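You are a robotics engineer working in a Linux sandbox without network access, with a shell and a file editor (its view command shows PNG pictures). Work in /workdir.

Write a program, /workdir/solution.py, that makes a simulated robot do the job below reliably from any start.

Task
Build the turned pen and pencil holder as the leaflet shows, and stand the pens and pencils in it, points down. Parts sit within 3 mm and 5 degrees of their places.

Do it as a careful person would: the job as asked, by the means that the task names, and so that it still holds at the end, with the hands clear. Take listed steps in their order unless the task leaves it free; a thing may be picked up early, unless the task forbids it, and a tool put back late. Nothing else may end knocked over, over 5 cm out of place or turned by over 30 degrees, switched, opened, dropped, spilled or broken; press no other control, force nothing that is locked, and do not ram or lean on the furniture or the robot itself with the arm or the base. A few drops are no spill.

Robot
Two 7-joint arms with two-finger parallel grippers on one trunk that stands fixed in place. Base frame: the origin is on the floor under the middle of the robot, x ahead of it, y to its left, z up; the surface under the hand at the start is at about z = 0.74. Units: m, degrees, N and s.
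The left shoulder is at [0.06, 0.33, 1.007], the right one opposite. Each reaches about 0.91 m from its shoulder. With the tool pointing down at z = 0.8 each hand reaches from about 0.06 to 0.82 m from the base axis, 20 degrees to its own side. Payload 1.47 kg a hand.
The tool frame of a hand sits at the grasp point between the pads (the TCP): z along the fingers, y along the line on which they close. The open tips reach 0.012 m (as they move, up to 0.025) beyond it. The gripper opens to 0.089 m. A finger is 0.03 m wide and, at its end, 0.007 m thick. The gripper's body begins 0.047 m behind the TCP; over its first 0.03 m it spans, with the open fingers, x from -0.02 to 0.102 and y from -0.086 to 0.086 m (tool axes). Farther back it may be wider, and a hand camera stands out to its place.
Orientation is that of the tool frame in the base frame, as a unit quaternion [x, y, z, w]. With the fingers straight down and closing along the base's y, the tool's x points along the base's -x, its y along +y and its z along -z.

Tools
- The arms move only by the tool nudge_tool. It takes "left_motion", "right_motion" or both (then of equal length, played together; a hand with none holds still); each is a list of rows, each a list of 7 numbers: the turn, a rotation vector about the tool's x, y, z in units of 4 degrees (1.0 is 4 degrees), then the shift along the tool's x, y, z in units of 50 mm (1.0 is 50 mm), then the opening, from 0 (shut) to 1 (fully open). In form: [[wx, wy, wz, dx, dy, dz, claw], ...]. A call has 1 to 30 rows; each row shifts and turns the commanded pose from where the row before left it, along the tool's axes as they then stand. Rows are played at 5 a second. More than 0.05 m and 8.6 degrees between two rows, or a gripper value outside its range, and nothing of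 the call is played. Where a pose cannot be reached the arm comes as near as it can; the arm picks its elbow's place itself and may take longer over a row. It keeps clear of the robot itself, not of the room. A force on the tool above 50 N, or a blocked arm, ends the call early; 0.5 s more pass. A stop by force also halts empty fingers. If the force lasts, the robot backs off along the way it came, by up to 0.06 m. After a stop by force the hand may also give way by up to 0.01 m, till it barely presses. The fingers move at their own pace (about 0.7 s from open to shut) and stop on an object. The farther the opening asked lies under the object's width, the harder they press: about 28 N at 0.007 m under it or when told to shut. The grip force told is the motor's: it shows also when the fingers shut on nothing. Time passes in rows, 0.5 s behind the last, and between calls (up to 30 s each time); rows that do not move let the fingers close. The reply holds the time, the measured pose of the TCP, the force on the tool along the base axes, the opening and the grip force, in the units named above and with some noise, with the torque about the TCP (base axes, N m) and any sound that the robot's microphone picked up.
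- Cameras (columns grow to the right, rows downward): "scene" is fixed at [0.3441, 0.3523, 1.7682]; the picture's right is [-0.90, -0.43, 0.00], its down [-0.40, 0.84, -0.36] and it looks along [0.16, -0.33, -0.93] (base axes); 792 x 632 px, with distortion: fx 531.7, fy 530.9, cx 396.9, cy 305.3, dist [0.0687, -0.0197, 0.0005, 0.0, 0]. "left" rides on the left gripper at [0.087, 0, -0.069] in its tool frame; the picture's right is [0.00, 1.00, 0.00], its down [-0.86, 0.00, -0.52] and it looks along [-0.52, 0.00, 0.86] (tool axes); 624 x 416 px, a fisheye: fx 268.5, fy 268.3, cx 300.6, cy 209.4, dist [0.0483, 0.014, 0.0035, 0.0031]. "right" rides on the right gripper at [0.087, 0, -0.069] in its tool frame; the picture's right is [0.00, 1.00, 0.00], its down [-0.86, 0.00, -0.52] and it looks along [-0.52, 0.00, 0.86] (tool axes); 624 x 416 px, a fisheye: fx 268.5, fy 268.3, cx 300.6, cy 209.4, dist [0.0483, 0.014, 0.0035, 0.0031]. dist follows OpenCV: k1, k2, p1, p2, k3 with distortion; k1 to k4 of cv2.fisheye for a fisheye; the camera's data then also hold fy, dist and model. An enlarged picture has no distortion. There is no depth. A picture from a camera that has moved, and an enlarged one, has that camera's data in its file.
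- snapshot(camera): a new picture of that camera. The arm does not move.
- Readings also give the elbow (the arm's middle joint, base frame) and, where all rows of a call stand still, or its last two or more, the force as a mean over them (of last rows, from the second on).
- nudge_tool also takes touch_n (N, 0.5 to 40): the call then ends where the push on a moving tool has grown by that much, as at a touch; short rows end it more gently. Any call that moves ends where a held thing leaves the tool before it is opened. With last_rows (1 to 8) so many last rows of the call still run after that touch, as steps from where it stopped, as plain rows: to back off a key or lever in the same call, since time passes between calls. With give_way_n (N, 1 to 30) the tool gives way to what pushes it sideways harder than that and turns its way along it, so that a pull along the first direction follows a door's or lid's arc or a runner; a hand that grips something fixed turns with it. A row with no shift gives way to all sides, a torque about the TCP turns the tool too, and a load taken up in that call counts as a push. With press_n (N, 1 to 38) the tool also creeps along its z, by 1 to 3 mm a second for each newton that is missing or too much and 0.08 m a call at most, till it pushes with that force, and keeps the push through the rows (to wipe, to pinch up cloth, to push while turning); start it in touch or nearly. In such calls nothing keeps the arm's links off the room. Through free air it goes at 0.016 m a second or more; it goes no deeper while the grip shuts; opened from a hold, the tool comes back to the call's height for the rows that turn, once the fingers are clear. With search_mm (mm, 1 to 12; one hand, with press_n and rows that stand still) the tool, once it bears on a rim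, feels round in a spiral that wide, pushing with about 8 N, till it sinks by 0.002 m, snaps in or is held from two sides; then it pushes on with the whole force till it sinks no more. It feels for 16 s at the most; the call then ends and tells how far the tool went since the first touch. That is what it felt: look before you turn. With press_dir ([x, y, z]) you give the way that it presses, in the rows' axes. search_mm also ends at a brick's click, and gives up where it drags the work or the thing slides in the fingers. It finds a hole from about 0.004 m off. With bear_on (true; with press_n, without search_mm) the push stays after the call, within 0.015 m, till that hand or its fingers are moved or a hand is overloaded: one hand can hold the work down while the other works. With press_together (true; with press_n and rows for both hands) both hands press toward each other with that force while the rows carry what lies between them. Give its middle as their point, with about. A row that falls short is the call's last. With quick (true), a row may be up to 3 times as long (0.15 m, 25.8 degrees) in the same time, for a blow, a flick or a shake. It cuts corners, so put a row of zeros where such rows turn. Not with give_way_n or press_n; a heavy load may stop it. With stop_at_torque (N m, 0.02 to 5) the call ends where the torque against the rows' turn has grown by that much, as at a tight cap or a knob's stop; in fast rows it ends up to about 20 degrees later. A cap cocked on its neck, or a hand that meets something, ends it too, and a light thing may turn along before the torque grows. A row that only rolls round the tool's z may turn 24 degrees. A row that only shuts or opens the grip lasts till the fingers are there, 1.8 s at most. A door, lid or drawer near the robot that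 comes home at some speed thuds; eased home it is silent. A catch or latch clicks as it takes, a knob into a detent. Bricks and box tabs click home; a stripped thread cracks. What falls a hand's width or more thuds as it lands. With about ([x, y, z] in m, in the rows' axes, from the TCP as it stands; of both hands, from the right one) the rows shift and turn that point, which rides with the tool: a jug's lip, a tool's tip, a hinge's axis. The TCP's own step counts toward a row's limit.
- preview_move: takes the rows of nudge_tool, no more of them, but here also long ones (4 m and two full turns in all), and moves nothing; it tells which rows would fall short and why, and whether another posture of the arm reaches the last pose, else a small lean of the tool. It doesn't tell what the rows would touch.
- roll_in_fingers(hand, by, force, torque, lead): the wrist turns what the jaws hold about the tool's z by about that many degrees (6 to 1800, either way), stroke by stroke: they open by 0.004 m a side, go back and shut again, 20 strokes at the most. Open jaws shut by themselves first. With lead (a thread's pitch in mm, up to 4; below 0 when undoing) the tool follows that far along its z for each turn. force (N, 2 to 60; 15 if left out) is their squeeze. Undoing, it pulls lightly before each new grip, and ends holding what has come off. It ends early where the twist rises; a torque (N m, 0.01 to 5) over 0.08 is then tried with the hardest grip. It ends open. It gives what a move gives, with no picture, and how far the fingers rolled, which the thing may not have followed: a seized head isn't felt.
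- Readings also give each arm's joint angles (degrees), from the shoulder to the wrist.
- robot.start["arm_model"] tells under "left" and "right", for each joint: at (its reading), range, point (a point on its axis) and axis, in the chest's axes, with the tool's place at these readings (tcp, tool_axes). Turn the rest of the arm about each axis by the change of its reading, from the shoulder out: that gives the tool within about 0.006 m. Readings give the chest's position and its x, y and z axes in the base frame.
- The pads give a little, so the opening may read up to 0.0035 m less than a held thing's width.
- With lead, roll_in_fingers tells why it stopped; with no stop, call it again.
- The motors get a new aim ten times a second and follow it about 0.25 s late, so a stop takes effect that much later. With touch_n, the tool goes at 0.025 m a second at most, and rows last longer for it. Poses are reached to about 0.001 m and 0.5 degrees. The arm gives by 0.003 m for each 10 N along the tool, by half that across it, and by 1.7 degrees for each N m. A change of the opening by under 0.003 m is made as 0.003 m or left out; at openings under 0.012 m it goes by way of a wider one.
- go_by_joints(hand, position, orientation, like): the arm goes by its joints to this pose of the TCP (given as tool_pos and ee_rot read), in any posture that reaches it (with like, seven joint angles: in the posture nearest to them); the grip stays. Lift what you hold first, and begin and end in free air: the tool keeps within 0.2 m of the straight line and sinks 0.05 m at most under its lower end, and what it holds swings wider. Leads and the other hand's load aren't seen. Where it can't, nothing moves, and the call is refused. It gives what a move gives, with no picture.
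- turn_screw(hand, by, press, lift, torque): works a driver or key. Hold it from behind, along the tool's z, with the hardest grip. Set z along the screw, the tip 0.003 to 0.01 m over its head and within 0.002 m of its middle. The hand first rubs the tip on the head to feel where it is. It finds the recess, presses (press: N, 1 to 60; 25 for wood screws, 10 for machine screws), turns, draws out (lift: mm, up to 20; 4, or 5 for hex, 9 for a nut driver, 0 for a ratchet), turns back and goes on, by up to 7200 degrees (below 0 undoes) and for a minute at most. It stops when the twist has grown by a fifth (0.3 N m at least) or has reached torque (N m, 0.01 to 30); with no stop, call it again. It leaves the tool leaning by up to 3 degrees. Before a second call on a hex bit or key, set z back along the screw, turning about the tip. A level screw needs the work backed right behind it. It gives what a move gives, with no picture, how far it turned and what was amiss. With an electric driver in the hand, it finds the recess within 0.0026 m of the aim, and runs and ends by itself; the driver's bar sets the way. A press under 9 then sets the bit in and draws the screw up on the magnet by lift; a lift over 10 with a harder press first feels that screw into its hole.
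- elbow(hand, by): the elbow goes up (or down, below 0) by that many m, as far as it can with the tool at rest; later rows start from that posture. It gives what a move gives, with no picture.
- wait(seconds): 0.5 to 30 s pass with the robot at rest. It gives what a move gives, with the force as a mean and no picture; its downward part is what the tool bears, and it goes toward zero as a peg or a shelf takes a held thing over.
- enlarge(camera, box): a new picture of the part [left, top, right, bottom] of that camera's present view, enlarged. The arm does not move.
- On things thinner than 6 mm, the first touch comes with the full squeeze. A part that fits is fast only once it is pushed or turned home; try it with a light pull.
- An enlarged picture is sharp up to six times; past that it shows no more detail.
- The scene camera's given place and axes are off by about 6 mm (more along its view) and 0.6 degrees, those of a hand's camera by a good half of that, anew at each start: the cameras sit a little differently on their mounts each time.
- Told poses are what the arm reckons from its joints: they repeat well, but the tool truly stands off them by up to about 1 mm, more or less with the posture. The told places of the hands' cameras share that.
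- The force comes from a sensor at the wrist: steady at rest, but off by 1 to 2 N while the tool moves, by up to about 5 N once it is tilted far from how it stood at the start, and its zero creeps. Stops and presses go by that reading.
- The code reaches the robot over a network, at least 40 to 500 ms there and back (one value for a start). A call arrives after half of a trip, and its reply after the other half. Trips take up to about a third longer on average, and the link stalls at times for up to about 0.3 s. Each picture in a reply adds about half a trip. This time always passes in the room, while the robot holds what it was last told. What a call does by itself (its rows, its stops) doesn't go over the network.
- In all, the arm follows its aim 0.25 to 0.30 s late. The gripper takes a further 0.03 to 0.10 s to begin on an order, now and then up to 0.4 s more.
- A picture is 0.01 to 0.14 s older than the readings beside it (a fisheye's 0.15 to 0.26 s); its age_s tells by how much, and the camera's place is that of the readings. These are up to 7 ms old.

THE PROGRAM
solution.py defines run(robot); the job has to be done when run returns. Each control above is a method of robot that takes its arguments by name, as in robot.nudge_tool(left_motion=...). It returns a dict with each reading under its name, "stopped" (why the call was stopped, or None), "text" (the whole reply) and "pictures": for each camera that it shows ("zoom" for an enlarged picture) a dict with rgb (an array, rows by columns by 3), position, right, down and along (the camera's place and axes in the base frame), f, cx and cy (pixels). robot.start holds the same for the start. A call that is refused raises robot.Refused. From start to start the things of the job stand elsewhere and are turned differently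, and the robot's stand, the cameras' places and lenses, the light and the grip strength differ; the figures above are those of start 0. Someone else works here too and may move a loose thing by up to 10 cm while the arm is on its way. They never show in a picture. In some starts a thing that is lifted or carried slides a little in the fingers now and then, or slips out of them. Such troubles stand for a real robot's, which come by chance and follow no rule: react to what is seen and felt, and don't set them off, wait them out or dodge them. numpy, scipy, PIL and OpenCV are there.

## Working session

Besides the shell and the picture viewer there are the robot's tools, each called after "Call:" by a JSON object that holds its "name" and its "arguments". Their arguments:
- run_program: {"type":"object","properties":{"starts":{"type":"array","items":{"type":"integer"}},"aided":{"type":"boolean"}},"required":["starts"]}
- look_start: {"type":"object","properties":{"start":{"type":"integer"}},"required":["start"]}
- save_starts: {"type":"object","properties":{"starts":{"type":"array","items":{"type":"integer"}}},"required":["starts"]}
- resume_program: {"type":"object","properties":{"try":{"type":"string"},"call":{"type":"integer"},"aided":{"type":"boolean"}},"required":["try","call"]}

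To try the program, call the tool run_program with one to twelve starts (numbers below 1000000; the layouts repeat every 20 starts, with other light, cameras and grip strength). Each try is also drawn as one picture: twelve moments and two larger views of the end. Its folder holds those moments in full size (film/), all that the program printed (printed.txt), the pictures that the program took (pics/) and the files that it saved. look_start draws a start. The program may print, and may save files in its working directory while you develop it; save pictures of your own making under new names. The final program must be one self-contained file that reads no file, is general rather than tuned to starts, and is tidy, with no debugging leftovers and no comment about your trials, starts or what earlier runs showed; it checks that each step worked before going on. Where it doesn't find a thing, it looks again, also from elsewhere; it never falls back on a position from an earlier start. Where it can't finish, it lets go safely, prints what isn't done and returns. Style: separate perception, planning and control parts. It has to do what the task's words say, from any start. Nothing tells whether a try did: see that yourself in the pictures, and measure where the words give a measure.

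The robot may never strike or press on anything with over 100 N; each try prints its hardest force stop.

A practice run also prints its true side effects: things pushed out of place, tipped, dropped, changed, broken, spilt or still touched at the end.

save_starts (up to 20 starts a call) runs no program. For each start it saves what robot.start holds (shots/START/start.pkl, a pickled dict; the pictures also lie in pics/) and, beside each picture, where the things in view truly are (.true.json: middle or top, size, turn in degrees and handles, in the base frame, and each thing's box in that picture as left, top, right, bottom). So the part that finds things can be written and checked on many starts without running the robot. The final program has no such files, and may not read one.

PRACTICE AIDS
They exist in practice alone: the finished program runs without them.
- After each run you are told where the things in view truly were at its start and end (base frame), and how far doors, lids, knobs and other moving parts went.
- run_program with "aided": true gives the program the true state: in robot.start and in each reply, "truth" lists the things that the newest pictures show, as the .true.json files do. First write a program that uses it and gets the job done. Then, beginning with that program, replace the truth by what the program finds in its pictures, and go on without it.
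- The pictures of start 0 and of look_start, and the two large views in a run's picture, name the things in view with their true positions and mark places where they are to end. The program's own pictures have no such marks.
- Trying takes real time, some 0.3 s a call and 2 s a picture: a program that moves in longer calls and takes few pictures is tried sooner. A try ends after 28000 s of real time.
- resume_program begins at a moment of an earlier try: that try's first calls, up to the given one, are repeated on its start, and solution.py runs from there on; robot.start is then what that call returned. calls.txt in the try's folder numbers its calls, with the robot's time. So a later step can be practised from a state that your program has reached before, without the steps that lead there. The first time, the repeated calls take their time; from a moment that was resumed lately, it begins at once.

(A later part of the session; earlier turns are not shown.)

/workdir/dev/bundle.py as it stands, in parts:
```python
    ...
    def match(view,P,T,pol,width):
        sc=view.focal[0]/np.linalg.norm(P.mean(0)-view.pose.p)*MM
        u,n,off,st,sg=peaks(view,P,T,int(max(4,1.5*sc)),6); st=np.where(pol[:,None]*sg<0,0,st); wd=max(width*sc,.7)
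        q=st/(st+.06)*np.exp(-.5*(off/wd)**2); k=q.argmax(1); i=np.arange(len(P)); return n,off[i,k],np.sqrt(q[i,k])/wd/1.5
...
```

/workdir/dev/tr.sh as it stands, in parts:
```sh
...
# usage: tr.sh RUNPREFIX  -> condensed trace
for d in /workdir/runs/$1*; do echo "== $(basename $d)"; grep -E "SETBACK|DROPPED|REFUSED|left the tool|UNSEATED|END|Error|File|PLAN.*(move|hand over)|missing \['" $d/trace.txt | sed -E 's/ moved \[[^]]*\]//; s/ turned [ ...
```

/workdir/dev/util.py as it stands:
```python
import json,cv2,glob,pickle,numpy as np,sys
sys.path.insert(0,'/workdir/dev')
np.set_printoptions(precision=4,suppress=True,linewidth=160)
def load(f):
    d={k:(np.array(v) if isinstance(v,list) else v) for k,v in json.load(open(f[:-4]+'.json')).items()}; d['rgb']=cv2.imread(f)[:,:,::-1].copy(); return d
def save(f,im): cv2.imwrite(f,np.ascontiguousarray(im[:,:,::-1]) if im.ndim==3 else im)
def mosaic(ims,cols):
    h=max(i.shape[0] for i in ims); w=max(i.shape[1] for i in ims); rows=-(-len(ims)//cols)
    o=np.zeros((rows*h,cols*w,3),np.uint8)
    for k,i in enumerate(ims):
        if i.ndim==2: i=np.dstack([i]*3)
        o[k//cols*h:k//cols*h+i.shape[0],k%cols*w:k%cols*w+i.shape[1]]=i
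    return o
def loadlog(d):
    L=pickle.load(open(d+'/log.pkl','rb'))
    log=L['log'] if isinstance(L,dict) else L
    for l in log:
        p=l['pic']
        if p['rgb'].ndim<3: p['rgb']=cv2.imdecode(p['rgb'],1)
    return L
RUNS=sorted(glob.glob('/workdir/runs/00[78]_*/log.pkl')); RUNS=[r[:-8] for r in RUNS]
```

```bash
cd /workdir; sed -n '/PLAN drilled top/,$p' runs/018_start53/trace.txt | grep -vE "swing|locate pen|locate paper" | sed -E 's/\{.in_touch.: True\}/T/; s/ n [0-9]+//' | cut -c1-150 | awk '/PLAN paper/{skip=1} /PLAN pen /{skip=0} !skip' | head -130
```

```text
#211 PLAN drilled top seat [0.678, -0.274, 0.76] lean 0 cost 0.35 right tilt 20 az 22 t=276
  #220 refine drilled top q 0.64 moved [0.1, 0.0, 0.36] lean 0.0 turned 0.02 TRUTH d=[-0.0, -0.2, 0.0] tilt 0 dyaw -0.4 
  #221 move r 9.4mm err [0.22, 0.12, 0.18] 0.23 F [0.2, -0.1, 0.0]  
  #222 move r 40.2mm err [0.32, 0.32, 0.18] 0.2 F [-0.1, 0.2, -0.2]  {'touch_n': 6}
  #223 refine drilled top q 0.63 moved [0.03, 0.1, 0.07] lean 0.0 turned 0.06 TRUTH d=[0.0, -0.1, 0.1] tilt 0 dyaw -0.4 
  #225 move r 19.7mm err [0.02, 0.22, -0.22] 0.2 F [0.0, -0.1, -0.9]  
  #226 locate drilled top q 0.59 moved [-0.03, 0.03, -0.12] lean 0.09 turned 0.13 TRUTH d=[0.7, -0.1, 0.7] tilt 0 dyaw -0.3 
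  #240 locate drilled top q 0.64 moved [-0.02, -0.02, 0.0] lean 0.05 turned 0.12 TRUTH d=[0.3, -0.1, 1.0] tilt 0 dyaw 0.0 
  #241 refine grooved cup rim q 0.69 moved [0.47, -0.78, 0.25] lean 0.0 turned 0.0 TRUTH d=[0.6, -0.4, 0.4] tilt 0 
  #242 move r 74.1mm err [-0.22, -0.54, -0.45] 0.24 F [-0.2, -0.2, -0.3]  
  #243 locate drilled top q 0.6 moved [0.08, 0.01, -0.03] lean 0.15 turned 0.15 TRUTH d=[0.1, -0.6, 1.0] tilt 0 dyaw 0.0 
  #244 move r 4.6mm err [-0.19, -0.07, -0.59] 0.29 F [-0.2, -0.3, -0.5]  
  #245 move r 2.1mm err [-0.21, -0.24, 0.24] 0.17 F [-0.1, -0.5, -0.6]  T
  #246 move r 2.8mm err [0.19, -0.14, -0.56] 0.17 F [-0.4, -0.2, -0.5]  T
  #247 move r 2.0mm err [0.19, -0.24, -0.16] 0.17 F [-0.3, -0.1, -0.4]  T
  #248 move r 2.4mm err [0.09, 0.06, 0.04] 0.17 F [-0.3, -0.2, -0.8]  T
  #249 move r 2.5mm err [0.09, 0.06, -0.46] 0.17 F [-0.3, -0.4, -0.6]  T
  #250 move r 2.0mm err [0.09, 0.06, -0.06] 0.17 F [0.1, -0.4, -0.4]  T
  #251 move r 2.4mm err [0.39, 0.06, 1.14] 0.17 F [-0.1, -0.6, 2.3]  T
  #252 move r 0.0mm err [-0.1, -0.1, 0.0] 0.0 F [-0.2, -0.4, 0.9]  T
  #254 move r 50.0mm err [0.0, 0.2, 0.3] 0.0 F [0.0, -0.5, -0.3]  
  #255 refine drilled top q 0.62 moved [-0.1, 0.03, -0.21] lean 0.0 turned 0.1 TRUTH d=[0.2, -0.1, 0.7] tilt 0 dyaw 0.3 
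#255 SEATED drilled top [-0.1, 0.03, -0.21] 0.0
#289 PLAN pen seat [0.492, -0.095, 0.818] lean 0 cost 0.12 left tilt 20 az -30 t=393
  #303 refine pen q 0.63 moved [-1.13, -8.81, 0.74] lean 0.83 turned 0.83 TRUTH d=[1.3, 0.1, 0.2] tilt 1 
  #304 move l 14.7mm err [0.32, -0.1, 0.26] 0.18 F [0.1, 0.0, 0.3]  
  #305 move l 40.3mm err [-0.15, -0.06, 0.15] 0.18 F [0.2, -0.3, -0.3]  {'touch_n': 6}
  #306 refine pen q 0.65 moved [-0.24, 0.09, 0.3] lean 0.83 turned 0.13 TRUTH d=[1.2, 0.2, 0.5] tilt 1 
  #308 move l 57.8mm err [-0.15, 0.14, -0.21] 0.34 F [0.3, -0.5, -0.3]  
  #317 refine drilled top q 0.69 moved [-0.37, 0.65, 0.1] lean 0.0 turned 0.17 TRUTH d=[-0.2, 0.7, 0.4] tilt 0 dyaw 0.4 
  #318 move l 46.4mm err [-0.74, -0.26, -0.03] 0.28 F [-0.2, -0.2, -0.2]  
  #320 move l 4.4mm err [0.52, 0.01, 0.11] 0.16 F [0.3, -0.5, -0.3]  
  #321 move l 5.1mm err [0.41, 0.01, -0.04] 0.07 F [0.1, 0.0, -0.1]  T
  #322 move l 5.0mm err [-0.19, -0.69, 0.06] 0.07 F [0.7, -0.4, -0.4]  T
  #323 move l 5.1mm err [-0.29, -0.19, -0.54] 0.07 F [0.5, -0.1, -0.3]  T
  #324 move l 4.5mm err [-0.49, -0.09, -0.94] 0.07 F [0.3, -0.3, -0.2]  T
  #325 move l 4.1mm err [-0.19, -0.09, -1.14] 0.07 F [0.2, -0.2, 0.0]  T
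  #326 move l 3.9mm err [-0.09, -0.19, -0.94] 0.07 F [0.2, -0.2, -0.3]  T
  #327 move l 4.1mm err [-0.39, -0.29, -1.24] 0.07 F [0.5, -0.2, -0.2]  T
  #328 move l 3.8mm err [-0.39, 0.01, -1.04] 0.1 F [0.5, -0.4, 0.0]  T
  #329 move l 4.0mm err [-0.29, 0.21, -1.84] 0.07 F [0.5, -0.1, 0.0]  T
  #330 move l 3.2mm err [-0.19, 0.11, -1.64] 0.07 F [0.0, -0.3, -0.2]  T
  #331 move l 3.4mm err [-0.49, 0.11, -1.74] 0.07 F [0.3, -0.5, -0.2]  T
  #332 move l 3.3mm err [-0.29, 0.11, -1.04] 0.07 F [0.0, -0.3, -0.3]  T
  #333 move l 4.0mm err [-0.59, 0.31, -2.24] 0.07 F [0.4, -0.5, 0.0]  T
  #334 move l 2.8mm err [-0.49, 0.31, -1.94] 0.07 F [0.4, -0.3, -0.3]  T
  #335 move l 3.1mm err [-0.49, 0.41, -1.94] 0.07 F [0.3, -0.2, -0.3]  T
  #336 move l 3.1mm err [-1.19, 0.11, -2.24] 0.09 F [0.5, -0.2, -0.2]  T
  #337 move l 3.0mm err [-1.19, 0.21, -2.14] 0.07 F [0.5, -0.5, -0.2]  T
  #338 move l 3.1mm err [-1.19, 0.11, -2.04] 0.07 F [0.3, -0.1, -0.3]  T
  #339 move l 3.2mm err [-0.79, 0.31, -2.64] 0.07 F [0.3, 0.0, -0.3]  T
  #340 move l 2.5mm err [-1.09, 0.21, -2.54] 0.07 F [0.4, -0.2, -0.1]  T
  #341 move l 1.9mm err [-0.89, 0.31, -2.83] 0.07 F [0.3, -0.2, -0.3]  T
  #342 move l 0.0mm err [-0.8, 0.4, -1.8] 0.16 F [0.3, 0.0, 2.0]  T
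  #344 move l 52.5mm err [-1.3, 0.4, -2.8] 0.16 F [0.6, -0.2, -0.2]  
  #345 refine pen q 0.62 moved [0.93, -0.04, 1.34] lean 0.78 turned 0.78 TRUTH d=[1.9, 0.5, 1.3] tilt 0 
#345 SEATED pen [0.93, -0.04, 1.34] 0.78
#345 PLAN pen seat [0.57, -0.108, 0.818] lean 0 cost 0.05 right tilt 20 az 20 t=482
  #354 refine pen q 0.57 moved [0.96, -3.73, 0.94] lean 0.99 turned 0.99 TRUTH d=[0.7, -0.4, 0.4] tilt 1 
  #355 move r 10.1mm err [-0.72, 0.26, 0.1] 0.06 F [-0.1, 0.0, 0.2]  
  #356 move r 40.1mm err [0.22, 0.01, -0.2] 0.19 F [0.0, -0.3, 0.1]  {'touch_n': 6}
  #357 refine pen q 0.61 moved [-0.18, -0.11, -0.84] lean 1.13 turned 0.15 TRUTH d=[0.4, -0.4, -0.4] tilt 1 
  #359 move r 58.9mm err [0.12, 0.01, -0.11] 0.06 F [0.2, -0.5, -0.3]  
  #369 refine drilled top q 0.68 moved [-0.65, -0.88, 0.55] lean 0.0 turned 0.51 TRUTH d=[0.2, -0.1, 1.0] tilt 0 dyaw -0.1 
  #370 move r 67.1mm err [0.03, -0.24, 0.32] 0.12 F [0.0, -0.4, -0.3]  
  #372 move r 5.8mm err [0.26, 0.19, 0.21] 0.08 F [0.2, -0.2, -0.1]  
  #373 move r 5.1mm err [0.45, 0.11, 0.23] 0.05 F [0.2, -0.1, -0.4]  T
  #374 move r 5.2mm err [0.25, 0.01, 0.03] 0.05 F [-0.4, -0.1, 0.2]  T
  #375 move r 5.0mm err [0.25, 0.01, -0.57] 0.05 F [0.0, -0.4, 0.0]  T
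  #376 move r 4.4mm err [0.35, 0.21, -0.37] 0.05 F [-0.1, -0.2, -0.2]  T
  #377 move r 4.6mm err [0.35, 0.31, -0.17] 0.05 F [0.1, -0.2, 0.1]  T
  #378 move r 4.9mm err [0.35, 0.41, -0.47] 0.05 F [0.1, -0.3, -0.4]  T
  #379 move r 4.6mm err [0.35, 0.61, -0.37] 0.05 F [0.0, -0.3, -0.1]  T
  #380 move r 4.7mm err [0.65, 0.61, -0.27] 0.05 F [0.0, 0.0, 0.1]  T
  #381 move r 4.8mm err [0.75, 0.31, -0.67] 0.05 F [0.1, -0.4, -0.2]  T
  #382 move r 4.4mm err [0.85, 0.61, -0.67] 0.05 F [-0.1, -0.1, 0.1]  T
  #383 move r 4.5mm err [0.95, 0.81, -0.77] 0.05 F [0.0, -0.2, 0.0]  T
  #384 move r 4.4mm err [0.85, 0.81, -0.87] 0.05 F [-0.2, -0.5, -0.2]  T
  #385 move r 4.3mm err [1.05, 0.81, -0.67] 0.05 F [0.0, -0.3, 0.3]  T
  #386 move r 4.5mm err [0.95, 0.91, -0.47] 0.05 F [-0.2, -0.4, -0.2]  T
  #387 move r 4.7mm err [1.25, 1.01, -0.67] 0.12 F [0.0, -0.7, -0.2]  T
  #388 move r 4.6mm err [1.05, 1.11, -1.57] 0.05 F [0.2, -0.2, -0.2]  T
  #389 move r 3.8mm err [1.05, 0.91, -1.47] 0.12 F [0.1, -0.3, -0.1]  T
  #390 move r 3.8mm err [1.45, 0.91, -1.47] 0.12 F [0.2, -0.5, -0.4]  T
  #391 move r 3.9mm err [1.55, 1.11, -1.57] 0.05 F [0.1, -0.3, -0.3]  T
  #392 move r 3.9mm err [1.25, 1.11, -1.27] 0.05 F [0.2, -0.4, -0.1]  T
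  #393 move r 2.0mm err [1.55, 1.01, -1.06] 0.12 F [0.0, -0.2, 0.1]  T
  #394 move r 0.0mm err [1.8, 1.7, -1.0] 0.0 F [-0.2, -0.5, 0.0]  T
  #396 move r 51.0mm err [1.9, 1.1, -1.0] 0.0 F [0.0, 0.0, 0.0]  
  #397 refine pen q 0.64 moved [2.0, 1.91, 0.69] lean 0.37 turned 0.37 TRUTH d=[0.2, -0.6, 1.2] tilt 0 
#397 SEATED pen [2.0, 1.91, 0.69] 0.37
#397 PLAN pen seat [0.65, -0.115, 0.818] lean 0 cost 0.07 left tilt 20 az -40 t=562
  #409 refine pen q 0.63 moved [0.87, -2.73, 1.71] lean 0.81 turned 0.81 TRUTH d=[0.9, 0.2, 1.2] tilt 1 
  #410 move l 8.9mm err [0.11, 0.47, -0.09] 0.35 F [0.5, -0.4, -0.1]  
  #411 move l 39.9mm err [-0.06, -0.14, -0.19] 0.17 F [0.4, -0.1, 0.1]  {'touch_n': 6}
  #412 refine pen q 0.65 moved [-0.05, 0.29, -0.51] lean 0.77 turned 0.05 TRUTH d=[0.8, 0.5, 0.7] tilt 1 
  #414 move l 57.8mm err [0.54, -0.44, 0.2] 0.17 F [0.4, 0.0, -0.3]  
  #426 refine drilled top q 0.68 moved [1.92, 2.92, -0.62] lean 0.0 turned 0.83 TRUTH d=[0.1, 0.8, 0.4] tilt 0 dyaw 0.1 
  #427 move l 68.5mm err [0.28, 0.0, -0.13] 0.19 F [0.7, -0.1, -0.4]  
  #429 move l 4.9mm err [-0.18, 0.0, -0.12] 0.19 F [0.6, -0.4, -0.3]  
  #430 move l 4.9mm err [0.19, 0.0, 0.33] 0.11 F [0.2, -0.1, -0.2]  T
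  #431 move l 5.3mm err [0.19, -0.3, 0.03] 0.11 F [0.5, 0.1, -0.1]  T
  #432 move l 5.0mm err [0.09, -0.5, -0.17] 0.11 F [0.5, -0.4, -0.2]  T
  #433 move l 4.9mm err [0.29, -0.2, -0.27] 0.11 F [0.2, 0.0, -0.3]  T
  #434 move l 4.7mm err [0.49, -0.2, 0.23] 0.11 F [0.4, -0.1, -0.3]  T
  #435 move l 5.3mm err [0.59, -0.3, -0.27] 0.11 F [0.2, -0.1, -0.4]  T
  #436 move l 4.8mm err [0.59, -0.5, -0.17] 0.11 F [0.4, -0.1, -0.5]  T
  #437 move l 4.9mm err [0.69, -0.5, -0.17] 0.11 F [0.7, 0.1, -0.6]  T
  #438 move l 4.9mm err [0.59, -0.6, -0.17] 0.11 F [0.2, 0.0, 0.0]  T
  #439 move l 4.9mm err [0.99, -0.5, -0.17] 0.11 F [0.6, 0.1, -0.3]  T
  #440 move l 5.0mm err [0.89, -0.6, -0.37] 0.11 F [0.3, -0.1, 0.0]  T
  #441 move l 4.7mm err [0.69, -0.8, -0.27] 0.11 F [0.6, -0.3, -0.2]  T
  #442 move l 4.8mm err [0.99, -0.7, -0.37] 0.11 F [0.7, 0.0, -0.5]  T
  #443 move l 4.8mm err [1.09, -0.7, -1.07] 0.11 F [0.6, 0.1, -0.4]  T
  #444 move l 4.1mm err [1.39, -1.0, -0.77] 0.11 F [0.1, -0.1, -0.5]  T
  #445 move l 4.6mm err [1.39, -0.9, -0.67] 0.11 F [0.2, -0.1, 0.0]  T
  #446 move l 4.6mm err [1.59, -1.0, -0.87] 0.11 F [0.3, -0.3, -0.2]  T
  #447 move l 4.5mm err [1.59, -1.0, -0.57] 0.11 F [0.5, 0.0, 0.0]  T
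  #448 move l 4.8mm err [1.49, -0.9, -0.77] 0.11 F [0.6, 0.0, 0.0]  T
  #449 move l 4.6mm err [1.69, -0.9, -1.17] 0.11 F [0.3, -0.6, -0.5]  T
  #450 move l 2.2mm err [1.69, -1.0, -1.0] 0.11 F [0.8, -0.4, -0.5]  T
  #451 move l 0.0mm err [2.0, -1.2, -1.2] 0.16 F [0.0, 0.1, -0.5]  T
  #453 move l 51.1mm err [2.0, -0.8, -0.8] 0.0 F [0.5, 0.1, -0.2]  
  #454 refine pen q 0.65 moved [2.01, -1.12, -0.2] lean 1.01 turned 1.01 TRUTH d=[1.3, 1.4, -0.3] tilt 2 
#454 SEATED pen [2.01, -1.12, -0.2] 1.01
#454 PLAN pencil seat [0.53, -0.1, 0.826] lean 0 cost 0.95 left tilt 30 az -40 t=651
  #458 refine pencil q 0.72 moved [0.07, -7.03, 0.63] lean 0.79 turned 0.79 TRUTH d=[-0.0, 1.2, 0.6] tilt 1 
  #459 move l 11.9mm err [0.01, -0.09, -0.17] 0.07 F [0.4, -0.4, 0.0]  
  #460 move l 39.8mm err [-0.46, 0.41, -0.17] 0.11 F [0.5, -0.3, 0.0]  {'touch_n': 6}
  #461 refine pencil q 0.75 moved [0.84, -0.01, -0.42] lean 0.93 turned 0.15 TRUTH d=[0.7, 1.3, 0.2] tilt 1 
```

```bash
cd /workdir; python3 - <<'E'
import pickle,glob,numpy as np
for d in sorted(glob.glob('runs/018_*')):
    F=pickle.load(open(d+'/fits.pkl','rb')); out=[]; by=None; last=None
    for f in F:
        T={t['name']:t for t in f['truth'] or []}
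        if 'desk base' in T: by=T['desk base']['yaw']
        if 'drilled top' in T and T['drilled top']['centre'][2]>.86 and T['drilled top']['centre'][2]<.872:
            y=(T['drilled top']['yaw']-by+60)%120-60
            if y!=last: out.append('%d:%s:%.0f'%(f['n'],f['name'][:6],y))
            last=y
    print(d[-7:],*out)
print(F[-1]['truth'][0])
E
```

```text
start41 272:drille:0 357:pen:-3 406:pen:-4 454:pen:0 500:pencil:-5 586:pencil:2
start44 337:drille:0 430:pen:2 477:pen:3 529:pen:-1 616:pencil:5 665:pencil:1
start46 309:drille:0 394:pen:5 499:pen:3 550:pencil:5 1112:pencil:4 1191:pencil:3
start48 252:drille:0 336:pen:3 383:pen:2 433:pen:3 478:pencil:4 520:pencil:6 567:pencil:4
start50 656:drille:1 747:pen:3 796:pen:2 935:pencil:-1 979:pencil:9
start51 314:drille:0 410:pen:-2 458:pen:-3 505:pen:1 550:pencil:7 594:pencil:8 639:pencil:4
start52 276:drille:0 371:pen:1 417:pen:3 470:pen:0 516:pencil:6 612:pencil:5
start53 255:drille:0 397:pen:-1 454:pen:2 501:pencil:11 604:pencil:12
start54 261:drille:0 846:pen:2 894:pen:-1 943:pen:0 990:pencil:1 1043:pencil:0 1093:pencil:2
start55 295:drille:0 382:pen:1 428:pen:0 478:pen:-2 523:pencil:-3 568:pencil:1 612:pencil:-3
start56 255:drille:-1 293:paper :0 349:pen:-3 400:pen:-2 505:pencil:2 558:pencil:0 603:pencil:-2
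start57 262:drille:0 352:pen:-1 402:pen:2 456:pen:0 503:pencil:3 549:pencil:7 599:pencil:8
{'name': 'desk base', 'centre': [0.421, -0.099, 0.75], 'size': [0.19, 0.11, 0.02], 'yaw': 166.0, 'tilt': 0, 'foot_top_z': [0.74, 0.76]}
```

```bash
cd /workdir; f(){ sed -n "/#$2 /,/#$3 /p" runs/018_start$1/trace.txt | sed -E 's/\{.in_touch.: True\}/T/; s/ n [0-9]+//; s/move //; s/err //' | cut -c1-130; }; f 53 463 501; echo; f 50 947 979
```

```text
  #463 l 58.8mm [-0.66, 0.11, -0.16] 0.07 F [0.6, -0.1, -0.2]  
  #464 locate pencil q 0.71 moved [-0.34, 0.27, 0.58] lean 1.06 turned 0.13 TRUTH d=[0.1, 0.8, 0.1] tilt 1 
  #471 swing l 6 legs 10.4s top 1.105 to [0.512, 0.109, 1.103] [-0.29, -0.75, 0.11] 0.17  [26, -16, -2, 122, 10, 46, -22] off 2.09
  #472 locate pencil q 0.69 moved [-0.47, 0.45, 0.52] lean 0.06 turned 0.14 TRUTH d=[-0.2, 1.5, -1.2] tilt 0 
  #473 refine drilled top q 0.71 moved [1.19, -2.16, 0.12] lean 0.0 turned 2.7 TRUTH d=[0.3, 0.6, 0.5] tilt 0 dyaw -0.2 
  #474 l 67.5mm [-0.21, -0.12, -0.42] 0.2 F [0.9, -0.1, -0.2]  
  #475 locate pencil q 0.68 moved [-0.02, 0.17, 0.14] lean 0.18 turned 0.06 TRUTH d=[-0.2, 1.4, -1.6] tilt 0 
  #476 l 4.5mm [0.26, -0.1, 0.24] 0.17 F [0.4, 0.0, -0.4]  
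  #477 l 5.1mm [0.25, -0.06, -0.15] 0.1 F [0.9, -0.2, -0.2]  T
  #478 l 4.9mm [0.25, 0.24, 0.05] 0.16 F [0.3, -0.2, -0.3]  T
  #479 l 5.1mm [0.35, 0.34, -0.25] 0.1 F [0.9, 0.1, -0.5]  T
  #480 l 4.8mm [0.55, 0.34, -0.05] 0.1 F [0.5, -0.3, 0.0]  T
  #481 l 5.0mm [-0.05, 0.14, 0.45] 0.1 F [0.9, -0.2, 0.1]  T
  #482 l 5.4mm [0.55, -0.36, 0.35] 0.16 F [0.4, -0.1, -0.3]  T
  #483 l 5.4mm [0.65, -0.36, 0.25] 0.1 F [0.7, -0.4, -0.2]  T
  #484 l 5.3mm [0.45, -0.36, -0.25] 0.16 F [0.4, -0.5, -0.4]  T
  #485 l 4.8mm [0.85, -0.26, -0.05] 0.16 F [0.9, 0.0, -0.2]  T
  #486 l 5.0mm [0.75, -0.16, 0.15] 0.16 F [0.7, -0.4, -0.1]  T
  #487 l 5.2mm [0.75, -0.16, 0.05] 0.1 F [0.7, -0.3, 0.0]  T
  #488 l 5.1mm [1.25, -0.56, 0.35] 0.16 F [0.5, -0.4, -0.4]  T
  #489 l 5.5mm [1.25, -0.36, -0.05] 0.1 F [0.4, -0.5, -0.2]  T
  #490 l 5.1mm [0.65, -0.96, 0.25] 0.1 F [0.4, -0.2, -0.1]  T
  #491 l 5.4mm [0.75, -0.76, -0.25] 0.16 F [0.7, 0.0, -0.1]  T
  #492 l 4.9mm [1.15, -0.56, -0.25] 0.1 F [0.5, -0.3, -0.2]  T
  #493 l 4.9mm [1.15, -0.46, -0.15] 0.16 F [0.3, -0.2, 0.0]  T
  #494 l 5.0mm [1.45, -0.66, 0.05] 0.16 F [0.4, -0.3, -0.4]  T
  #495 l 5.3mm [1.45, -0.76, -0.15] 0.16 F [0.6, -0.4, 0.0]  T
  #496 l 5.1mm [1.75, -0.96, 0.25] 0.16 F [0.5, -0.1, 0.0]  T
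  #497 l 4.6mm [1.75, -1.06, -0.01] 0.16 F [0.8, -0.4, 0.0]  T
  #498 l 0.0mm [1.2, -1.5, -0.1] 0.11 F [-0.1, 0.1, -0.1]  T
  #500 l 49.9mm [1.4, -0.5, -0.3] 0.0 F [0.5, 0.2, 0.0]  
  #501 refine pencil q 0.76 moved [2.48, -2.07, 0.72] lean 0.36 turned 0.36 TRUTH d=[0.0, 1.1, 0.2] tilt 0 
```

```bash
cd /workdir; f(){ awk -v a=$2 -v b=$3 '{match($0,/#[0-9]+/); n=substr($0,RSTART+1,RLENGTH-1)+0; if(n>=a&&n<=b)print}' runs/$1/trace.txt | sed -E 's/\{.in_touch.: True\}/T/; s/ n [0-9]+//; s/move //; s/err //; s/ turned [0-9.]+//' | cut -c1-170; }; declare -f f > dev/f.sh; f 018_start46 550 660; echo; grep -n "red band" runs/018_start50/trace.txt | grep recog | cut -c1-170
```

```text
  #550 refine pencil q 0.65 moved [-1.9, -0.8, 0.19] lean 0.27 TRUTH d=[1.9, -0.3, -0.3] tilt 2 
#550 SEATED pencil [-1.9, -0.8, 0.19] 0.27
#550 PLAN pencil seat [0.605, -0.178, 0.826] lean 0 cost 1.79 right tilt 25 az 20 t=878
  #553 swing l 2 legs 7.7s top 1.100 to [0.42, 0.47, 1.1] [0.2, -0.2, -0.1] 0.31  [-18, -40, -7, 140, 10, 53, -29] off 1.0
  #557 swing r 2 legs 5.0s top 1.032 to [0.603, -0.178, 0.965] [-0.07, 0.01, 0.54] 0.27  [7, 3, 8, 123, 3, 29, -7] off 8.15
  #558 refine pencil q 0.72 moved [0.66, -2.47, 0.53] lean 1.2 TRUTH d=[0.5, 0.3, 0.5] tilt 1 
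  #559 r 10.3mm [0.14, 0.17, 0.68] 0.2 F [-0.1, 0.1, 0.2]  
  #560 r 40.7mm [0.58, 0.1, 0.27] 0.27 F [-0.1, 0.2, 0.0]  {'touch_n': 6}
  #561 refine pencil q 0.75 moved [0.36, -0.3, -0.24] lean 1.23 TRUTH d=[0.8, -0.0, 0.3] tilt 1 
  #563 r 58.3mm [-0.32, 0.6, 0.36] 0.32 F [0.2, 0.1, -0.3]  
  #564 locate pencil q 0.67 moved [-9.98, 1.33, 0.85] lean 2.32 TRUTH d=[-3.7, -2.4, -5.1] tilt 1 
  #572 swing r 7 legs 11.7s top 1.108 to [0.604, 0.112, 1.108] [-0.02, -0.24, 0.4] 0.29  [39, 26, 2, 70, -7, 58, 14] off 3.33
  #573 locate pencil q 0.64 moved [-3.39, 0.11, 1.84] lean 0.37 TRUTH d=[-5.4, -4.2, -8.0] tilt 2 
  #574 refine drilled top q 0.62 moved [-2.99, 1.61, 1.02] lean 0.0 TRUTH d=[0.6, 0.8, 1.5] tilt 0 dyaw 0.2 
  #575 r 63.6mm [0.05, -0.4, 0.55] 0.3 F [-0.1, -0.2, 0.3]  
  #576 locate pencil q 0.66 moved [-0.1, 0.03, 2.69] lean 0.6 TRUTH d=[-5.7, -4.2, -10.9] tilt 2 
  #577 r 3.5mm [-0.1, -0.1, -0.27] 0.35 F [-0.1, 0.2, -0.1]  
  #578 r 4.8mm [-0.36, -0.36, 0.84] 0.21 F [0.2, 0.2, -0.1]  T
  #579 r 5.9mm [0.04, 0.14, 0.84] 0.21 F [0.0, 0.1, 0.2]  T
  #580 r 5.8mm [-0.06, 0.04, 0.14] 0.19 F [-0.2, 0.1, 0.1]  T
  #581 r 5.1mm [0.04, 0.24, 5.04] 0.31 F [-0.6, -0.5, 3.9]  T
  #582 r 10.0mm [0.32, 0.38, 9.94] 0.79 F [-0.5, -0.4, 8.8]  T
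  #583 r 0.0mm [0.0, 0.0, 0.1] 0.0 F [-0.1, 0.0, 0.2]  T
  #584 r 67.3mm [0.45, -0.2, 0.2] 0.3 F [0.2, 0.0, -0.1]  
#584 SETBACK the pencil doesn't go home
  #585 l 0.7mm [0.0, -0.3, -0.6] 0.31 F [0.3, 0.2, -0.5]  
  #593 swing r 7 legs 11.0s top 1.094 to [0.605, -0.176, 0.985] [0.07, 0.21, 0.45] 0.02  [18, 1, -2, 123, 2, 28, -6] off 1.97
  #594 STOPPED stopped in row 8 (right hand): the force on the tool changed by as much as was asked; the commanded pose now l
  #594 r 53.2mm [0.47, 0.31, 27.77] 0.02 F [0.4, 0.0, 1.0] NOT OK {'touch_n': 4}
  #596 r 50.1mm [-0.6, -0.5, 0.1] 0.0 F [0.1, 0.3, -0.2]  
  #597 r 49.9mm [-0.26, 0.0, 0.56] 0.0 F [0.3, 0.1, -0.1]  
  #600 swing r 2 legs 6.1s top 1.100 to [0.421, -0.47, 1.101] [0.8, 0.0, 0.6] 0.27  [-22, -39, -4, 140, 12, 53, -31] off 0.2
  #605 swing l 2 legs 6.5s top 1.100 to [0.5, 0.201, 1.1] [0.5, 0.8, -0.4] 0.34  [15, -26, 3, 132, -4, 44, 10] off 0.74
  #608 swing r 2 legs 5.4s top 1.100 to [0.5, -0.2, 1.1] [-0.2, -0.4, 0.2] 0.17  [17, -26, 1, 131, -5, 45, 10] off 0.47
  #611 locate desk base q 0.54 moved [-1.06, -1.13, -0.14] lean 0.0 TRUTH d=[-0.1, 0.4, -0.1] tilt 0 dyaw 0.1 
  #611 locate rack q 0.43 moved [-1.3, -2.92, 0.0] lean 0.0 TRUTH d=[1.2, 2.1, 0.0] tilt 0 
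  #612 refine pencil q 0.34 moved [9.79, 0.72, 0.1] lean 0.77 TRUTH d=[56.1, 6.2, 32.1] tilt 90 
  #613 refine pencil q 0.09 moved [4.57, 0.19, 0.14] lean 1.56 TRUTH d=[52.7, 6.9, 32.1] tilt 90 
  #614 refine pencil q 0.46 moved [4.52, -0.06, -0.24] lean 0.38 TRUTH d=[25.6, 3.4, 31.8] tilt 90 
  #615 refine pencil q 0.13 moved [-6.71, -0.24, -0.06] lean 0.21 TRUTH d=[14.0, 3.7, 31.9] tilt 90 
  #615 fallen pencil 1 0.74 [0.527, -0.193, 0.795] lean 90.01 TRUTH d=[2.8, 1.2, 1.5] tilt 90
  #616 recognise_fallen pencil q 0.56 moved [-1.63, -0.05, -2.08] lean 89.81 TRUTH d=[1.2, 1.5, -0.3] tilt 90 
  #617 recognise_fallen pencil q 0.65 moved [-2.79, -3.18, -3.17] lean 89.65 TRUTH d=[-0.0, -1.1, -1.2] tilt 90 
#617 UNSEATED pencil [-32.78, -320.51, 22.61] 89.65
#617 STOCK 4 views, missing [] 13s
#617 PLAN pencil seat [0.685, -0.18, 0.826] lean 0 cost 1.54 right tilt 25 az 10 t=974
  #620 swing l 2 legs 17.8s top 1.100 to [0.42, 0.469, 1.1] [0.3, -0.9, 0.2] 0.38  [-18, -40, -7, 140, 10, 53, -29] off 1.1
  #624 swing r 2 legs 4.7s top 1.032 to [0.683, -0.18, 0.964] [-0.06, 0.01, -0.06] 0.15  [15, 17, -1, 105, -2, 33, 6] off 0.45
  #625 refine pencil q 0.71 moved [-0.06, -2.77, 0.81] lean 0.94 TRUTH d=[-0.4, 0.2, 0.8] tilt 1 
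  #626 r 10.0mm [-0.31, 0.01, 0.3] 0.21 F [0.2, 0.3, 0.0]  
  #627 r 40.3mm [0.27, 0.11, 0.1] 0.1 F [0.0, 0.4, 0.1]  {'touch_n': 6}
  #628 refine pencil q 0.74 moved [0.55, 0.23, 0.06] lean 1.12 TRUTH d=[-0.1, 0.3, 0.9] tilt 1 
  #630 r 57.9mm [-0.03, -0.09, 0.26] 0.1 F [0.3, 0.2, -0.3]  
  #631 locate pencil q 0.71 moved [-9.67, 1.14, 1.93] lean 0.91 TRUTH d=[-4.2, -1.6, -4.9] tilt 1 
  #638 swing r 6 legs 10.0s top 1.108 to [0.606, 0.107, 1.108] [0.17, -0.5, 0.09] 0.3  [37, 25, 2, 70, -1, 58, -1] off 2.33
  #639 locate pencil q 0.65 moved [-1.85, 0.16, 1.41] lean 0.27 TRUTH d=[-3.5, -4.1, -7.9] tilt 2 
  #640 refine drilled top q 0.66 moved [0.25, 0.53, 1.17] lean 0.0 TRUTH d=[0.7, 0.5, 1.9] tilt 0 dyaw 0.3 
  #641 r 64.9mm [-0.21, 0.12, -0.21] 0.32 F [-0.1, 0.2, -0.1]  
  #642 locate pencil q 0.65 moved [0.48, -0.1, 1.29] lean 0.55 TRUTH d=[-3.9, -4.1, -7.7] tilt 2 
  #643 r 3.9mm [-0.24, -0.0, -0.44] 0.36 F [0.2, 0.2, -0.3]  
  #644 r 4.7mm [-0.05, -0.0, 0.24] 0.22 F [0.3, 0.4, -0.3]  T
  #645 r 5.2mm [-0.05, -0.0, 0.14] 0.22 F [-0.1, 0.1, -0.1]  T
  #646 r 5.1mm [-0.05, -0.0, 2.04] 0.22 F [0.0, 0.1, 2.1]  T
  #647 r 7.0mm [-0.25, -0.2, 6.94] 0.33 F [-0.4, -0.3, 6.7]  T
  #648 r 11.9mm [0.15, 0.2, 11.84] 0.71 F [-0.6, -0.4, 10.6] NOT OK T
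#648 SETBACK the right hand was held up when lowering
  #648 l 1.2mm [0.2, -1.1, 0.4] 0.38 F [-0.1, 0.7, 0.0]  
  #659 swing r 10 legs 17.9s top 1.113 to [0.683, -0.182, 0.983] [0.14, 0.13, 0.46] 0.21  [14, 15, 0, 106, -3, 31, 6] off 0.24
  #660 STOPPED stopped in row 7 (right hand): the force on the tool changed by as much as was asked; the commanded pose now l
  #660 r 52.6mm [0.44, 0.13, 28.8] 0.21 F [0.2, 0.4, 0.4] NOT OK {'touch_n': 4}

17:  #36 recognise red band q 0.56 n 265 moved [-2.25, -0.84, 20.32] lean 180.0 turned 180.0 TRUTH d=[-0.8, 0.7, 4.3] tilt 0 
121:  #181 recognise red band q 0.56 n 265 moved [-1.45, -1.31, 20.22] lean 180.0 turned 180.0 TRUTH d=[0.0, -0.8, 4.2] tilt 0 
150:  #227 recognise red band q 0.56 n 265 moved [-1.11, -0.93, 20.21] lean 180.0 turned 180.0 TRUTH d=[-0.6, -0.4, 4.2] tilt 0 
177:  #271 recognise red band q 0.56 n 265 moved [-0.75, 1.58, 20.21] lean 180.0 turned 180.0 TRUTH d=[-0.3, 0.6, 4.2] tilt 0 
206:  #317 recognise red band q 0.55 n 265 moved [-2.01, 0.82, 20.34] lean 180.0 turned 180.0 TRUTH d=[-0.0, -1.2, 4.3] tilt 0 
235:  #362 recognise red band q 0.56 n 265 moved [-1.29, -0.53, 19.76] lean 180.0 turned 180.0 TRUTH d=[0.7, -0.0, 3.8] tilt 0 
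264:  #408 recognise red band q 0.55 n 265 moved [-1.39, -0.89, 20.21] lean 180.0 turned 180.0 TRUTH d=[-0.4, -0.4, 4.2] tilt 0 
293:  #453 recognise red band q 0.56 n 265 moved [-1.29, -1.44, 20.22] lean 180.0 turned 180.0 TRUTH d=[-0.3, -0.9, 4.2] tilt 0 
324:  #501 recognise red band q 0.56 n 265 moved [-1.61, 0.27, 19.88] lean 180.0 turned 180.0 TRUTH d=[-0.6, -0.7, 3.9] tilt 0 
347:  #533 recognise red band q 0.61 n 349 moved [-1.3, 0.74, -0.85] lean 0.0 turned 0.0 TRUTH d=[-0.3, -0.3, -0.8] tilt 0 
```

```bash
cd /workdir; cat dev/mos.py; python3 dev/mos.py 018_start46 500 3 561 564 573 576 631 642; grep -E "locate pen" runs/018_start46/trace.txt | sed -E 's/ n [0-9]+//' | cut -c1-140 | head -24
```

```text
import sys,glob; sys.path.insert(0,'/workdir/dev')
from util import *
d=glob.glob('/workdir/runs/%s*'%sys.argv[1])[0]; S=int(sys.argv[2]); cols=int(sys.argv[3]); ims=[]
for n in sys.argv[4:]:
    for f in sorted(glob.glob(d+'/fit_%03d_*.jpg'%int(n)))[:2]:
        im=cv2.imread(f); k=S/max(im.shape[:2]); ims.append(cv2.resize(im,None,fx=k,fy=k,interpolation=cv2.INTER_AREA))
cv2.imwrite('/workdir/dev/a.png',mosaic(ims,cols))
  #358 locate pen q 0.69 moved [-0.54, -0.14, 1.01] lean 0.9 turned 0.29 TRUTH d=[0.1, 0.6, -0.4] tilt 1 
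  #365 locate pen q 0.67 moved [-0.19, 0.04, 0.13] lean 0.13 turned 0.02 TRUTH d=[0.5, -0.2, -0.6] tilt 0 
  #368 locate pen q 0.63 moved [-0.08, 0.0, 0.1] lean 0.2 turned 0.02 TRUTH d=[-0.4, 0.3, -1.1] tilt 0 
  #409 locate pen q 0.63 moved [-3.45, 0.74, 1.8] lean 0.5 turned 1.32 TRUTH d=[1.1, 0.6, 1.1] tilt 1 
  #419 locate pen q 0.64 moved [-0.42, -1.17, 2.11] lean 0.56 turned 0.62 TRUTH d=[0.7, 0.0, 1.1] tilt 0 
  #422 locate pen q 0.65 moved [0.18, -0.03, -0.26] lean 0.13 turned 0.04 TRUTH d=[0.8, 0.8, 1.2] tilt 0 
  #460 locate pen q 0.66 moved [-1.57, 0.07, 2.53] lean 1.58 turned 0.36 TRUTH d=[-0.4, -0.1, -1.0] tilt 1 
  #470 locate pen q 0.65 moved [-0.11, -0.03, 0.36] lean 0.18 turned 0.08 TRUTH d=[-0.6, -0.1, -2.0] tilt 0 
  #473 locate pen q 0.67 moved [0.02, 0.06, 0.17] lean 0.24 turned 0.06 TRUTH d=[0.1, -0.3, -2.0] tilt 0 
  #516 locate pencil q 0.73 moved [-0.02, 0.04, 0.72] lean 1.28 turned 0.3 TRUTH d=[-0.3, 0.3, -0.2] tilt 1 
  #523 locate pencil q 0.73 moved [-0.42, 0.47, 0.19] lean 0.1 turned 0.17 TRUTH d=[-0.7, -0.4, -0.7] tilt 0 
  #526 locate pencil q 0.66 moved [0.16, 0.01, -0.04] lean 0.13 turned 0.03 TRUTH d=[-0.3, 0.5, -1.5] tilt 0 
  #564 locate pencil q 0.67 moved [-9.98, 1.33, 0.85] lean 2.32 turned 2.39 TRUTH d=[-3.7, -2.4, -5.1] tilt 1 
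  #573 locate pencil q 0.64 moved [-3.39, 0.11, 1.84] lean 0.37 turned 0.36 TRUTH d=[-5.4, -4.2, -8.0] tilt 2 
  #576 locate pencil q 0.66 moved [-0.1, 0.03, 2.69] lean 0.6 turned 0.77 TRUTH d=[-5.7, -4.2, -10.9] tilt 2 
  #631 locate pencil q 0.71 moved [-9.67, 1.14, 1.93] lean 0.91 turned 2.0 TRUTH d=[-4.2, -1.6, -4.9] tilt 1 
  #639 locate pencil q 0.65 moved [-1.85, 0.16, 1.41] lean 0.27 turned 0.07 TRUTH d=[-3.5, -4.1, -7.9] tilt 2 
  #642 locate pencil q 0.65 moved [0.48, -0.1, 1.29] lean 0.55 turned 0.48 TRUTH d=[-3.9, -4.1, -7.7] tilt 2 
  #951 locate pencil q 0.73 moved [-1.01, -0.26, 1.34] lean 90.7 turned 0.52 TRUTH d=[-6.6, -0.6, 0.0] tilt 90 
  #985 locate pencil q 0.65 moved [1.95, -0.53, 1.85] lean 1.92 turned 0.7 TRUTH d=[-0.0, 0.7, -8.5] tilt 179 
  #992 locate pencil q 0.65 moved [-0.38, -0.4, 0.7] lean 0.22 turned 0.17 TRUTH d=[0.3, 0.7, -9.9] tilt 179 
  #995 locate pencil q 0.62 moved [3.58, -0.16, -1.06] lean 1.53 turned 1.32 TRUTH d=[1.7, 0.1, -7.6] tilt 179 
  #1050 locate pencil q 0.4 moved [-0.4, -0.47, 0.27] lean 89.29 turned 0.57 TRUTH d=[-0.6, -0.1, 0.2] tilt 90 
  #1050 locate pencil q 0.34 moved [-12.58, 0.7, 15.19] lean 86.2 turned 3.69 TRUTH d=[-6.6, -2.6, -13.5] tilt 90 
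```

View /workdir/dev/a.png

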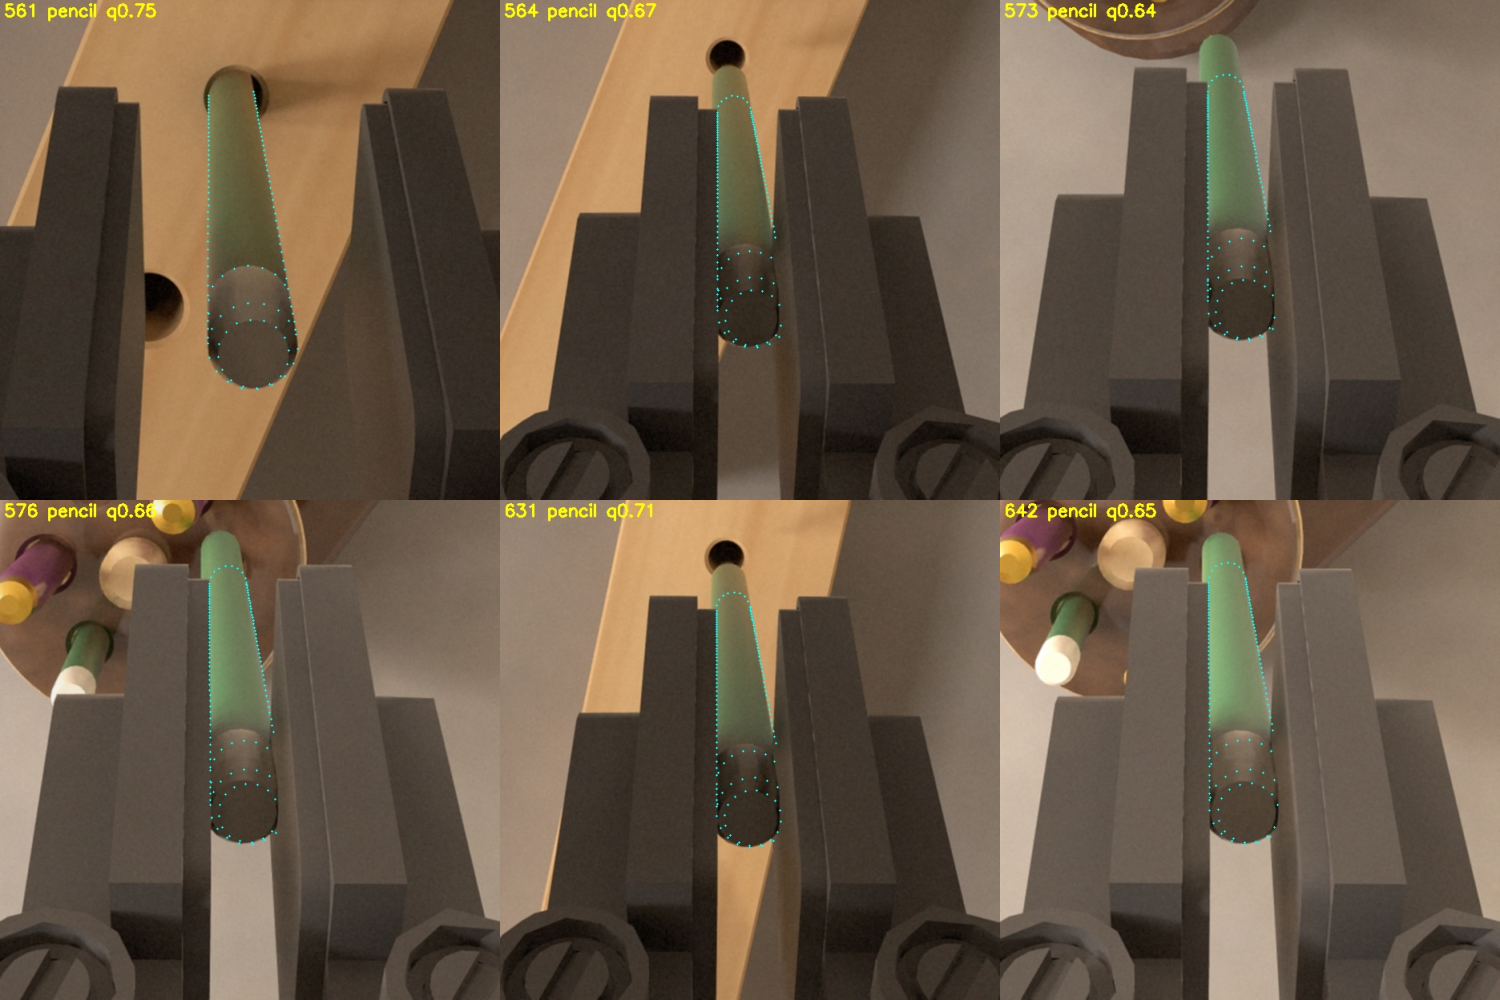

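```bash
cd /workdir; python3 - <<'E'
import pickle,glob,numpy as np,re
tot={}
for d in sorted(glob.glob('runs/01[3-8]_*')):
    for l in open(d+'/trace.txt'):
        m=re.match(r'\s+#(\d+) locate (.*?) q ([\d.]+) n \d+ moved (\[.*?\]) lean ([\d.]+) turned ([\d.]+) TRUTH d=(\[.*?\]) tilt (\d+)',l)
        if m and m[2] not in('desk base','rack','leaflet'):
            mv=np.array(eval(m[4])); e=np.array(eval(m[7])); tot[m[2]]=tot.get(m[2],0)+1
            if np.linalg.norm(mv)>2.5 or float(m[6])>1.5 or np.hypot(*e[:2])>2.2: print(d[5:],m[1],m[2],m[3],mv.round(1),'turn',m[6],'lean',m[5],'err',e,m[8])
print(tot)
E
```

```text
Traceback (most recent call last):
  File "<stdin>", line 4, in <module>
FileNotFoundError: [Errno 2] No such file or directory: 'runs/014_start0/trace.txt'
```

```bash
cd /workdir; cat > dev/t29.py <<'E'
import pickle,glob,numpy as np,re,sys
tot={}
for d in sorted(glob.glob('runs/%s_*/trace.txt'%sys.argv[1])):
    for l in open(d):
        m=re.match(r'\s+#(\d+) locate (.*?) q ([\d.]+) n \d+ moved (\[.*?\]) lean ([\d.]+) turned ([\d.]+) TRUTH d=(\[.*?\]) tilt (\d+)',l)
        if m and m[2] not in('desk base','rack','leaflet'):
            mv=np.array(eval(m[4])); e=np.array(eval(m[7])); tot[m[2]]=tot.get(m[2],0)+1
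            if np.linalg.norm(mv)>3 or float(m[6])>1.5 or np.hypot(*e[:2])>2.2: print(d[5:-10],m[1],m[2][:6],m[3],mv.round(1).tolist(),'turn',m[6],'lean',m[5],'err',e.tolist(),m[8])
print(tot)
E
python3 dev/t29.py '01[3-8]'
```

```text
015_start2 307 pen 0.65 [-2.9, -0.4, 2.9] turn 0.77 lean 1.18 err [1.3, 0.4, 0.6] 1
015_start2 390 pen 0.64 [-2.4, -0.7, 3.7] turn 0.49 lean 1.18 err [0.1, -0.1, 0.3] 1
016_start40 958 pencil 0.67 [-4.1, 0.4, 3.4] turn 0.1 lean 1.36 err [-1.8, 0.4, -5.7] 1
016_start40 965 pencil 0.67 [-1.5, 0.1, 2.5] turn 0.4 lean 0.29 err [-1.7, 2.0, -8.5] 1
016_start40 968 pencil 0.62 [-0.4, -0.2, 0.8] turn 0.13 lean 0.42 err [-1.8, 2.3, -8.9] 1
016_start43 774 paper  0.34 [7.1, -0.1, -2.6] turn 6.16 lean 6.31 err [4.2, 3.5, 3.5] 17
016_start43 774 paper  0.68 [3.8, -0.2, -1.1] turn 16.34 lean 16.49 err [0.7, 0.3, 0.5] 17
017_start43 560 paper  0.64 [1.8, -0.3, 0.2] turn 3.79 lean 3.79 err [0.7, -0.6, 1.0] 4
017_start43 1156 pencil 0.64 [2.6, 0.5, 2.5] turn 1.49 lean 2.92 err [0.8, -0.3, -5.1] 4
017_start43 1207 pencil 0.63 [-2.4, -0.0, 4.9] turn 0.86 lean 2.0 err [-0.9, -0.8, -4.4] 1
017_start49 650 pen 0.34 [8.4, -0.5, 2.0] turn 2.21 lean 1.67 err [5.5, -9.7, -5.1] 5
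017_start49 650 pen 0.31 [29.8, -0.0, 6.6] turn 7.86 lean 4.28 err [16.3, -17.2, 2.7] 5
017_start49 828 pencil 0.61 [-2.5, 1.0, 4.3] turn 0.74 lean 1.97 err [-0.9, -0.2, -4.0] 1
017_start49 867 pencil 0.67 [-3.0, 0.3, 4.6] turn 0.71 lean 1.96 err [-1.1, -0.1, -5.3] 1
017_start49 877 pencil 0.62 [-1.6, -0.0, 2.5] turn 0.38 lean 0.59 err [-2.6, -1.5, -7.9] 1
017_start49 880 pencil 0.67 [-0.6, 0.0, 0.9] turn 0.12 lean 0.27 err [-3.0, -1.6, -9.5] 1
018_start44 369 paper  0.66 [0.5, -0.2, 7.2] turn 0.58 lean 0.75 err [0.2, -0.2, -0.1] 1
018_start46 409 pen 0.63 [-3.4, 0.7, 1.8] turn 1.32 lean 0.5 err [1.1, 0.6, 1.1] 1
018_start46 564 pencil 0.67 [-10.0, 1.3, 0.8] turn 2.39 lean 2.32 err [-3.7, -2.4, -5.1] 1
018_start46 573 pencil 0.64 [-3.4, 0.1, 1.8] turn 0.36 lean 0.37 err [-5.4, -4.2, -8.0] 2
018_start46 576 pencil 0.66 [-0.1, 0.0, 2.7] turn 0.77 lean 0.6 err [-5.7, -4.2, -10.9] 2
018_start46 631 pencil 0.71 [-9.7, 1.1, 1.9] turn 2.0 lean 0.91 err [-4.2, -1.6, -4.9] 1
018_start46 639 pencil 0.65 [-1.8, 0.2, 1.4] turn 0.07 lean 0.27 err [-3.5, -4.1, -7.9] 2
018_start46 642 pencil 0.65 [0.5, -0.1, 1.3] turn 0.48 lean 0.55 err [-3.9, -4.1, -7.7] 2
018_start46 951 pencil 0.73 [-1.0, -0.3, 1.3] turn 0.52 lean 90.7 err [-6.6, -0.6, 0.0] 90
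018_start46 995 pencil 0.62 [3.6, -0.2, -1.1] turn 1.32 lean 1.53 err [1.7, 0.1, -7.6] 179
018_start46 1050 pencil 0.34 [-12.6, 0.7, 15.2] turn 3.69 lean 86.2 err [-6.6, -2.6, -13.5] 90
018_start51 526 pencil 0.54 [-1.9, -0.2, 3.4] turn 0.52 lean 0.74 err [-0.9, -0.6, -4.8] 0
018_start51 526 pencil 0.56 [-3.8, 0.0, 7.0] turn 1.27 lean 1.43 err [-2.1, -1.8, -8.8] 0
018_start51 612 pencil 0.61 [-5.4, 0.2, 8.0] turn 1.17 lean 1.31 err [-0.3, -2.6, -9.2] 0
018_start51 615 pencil 0.61 [1.3, -0.1, -2.0] turn 0.33 lean 0.18 err [-0.4, -2.5, -6.9] 1
018_start55 346 pen 0.66 [-1.2, 0.4, 3.8] turn 0.21 lean 0.65 err [-0.0, 0.9, -0.2] 1
018_start56 519 pencil 0.65 [-2.4, 0.8, 4.0] turn 0.68 lean 1.61 err [-0.9, 0.4, -4.2] 1
018_start56 531 pencil 0.63 [-1.0, 0.3, 1.6] turn 0.29 lean 0.36 err [-2.2, -0.6, -6.0] 1
{'cup foot': 69, 'walnut band': 62, 'tall maple ring': 59, 'red band': 56, 'grooved cup rim': 57, 'drilled top': 58, 'paper clip dish': 67, 'pen': 161, 'pencil': 171}
```

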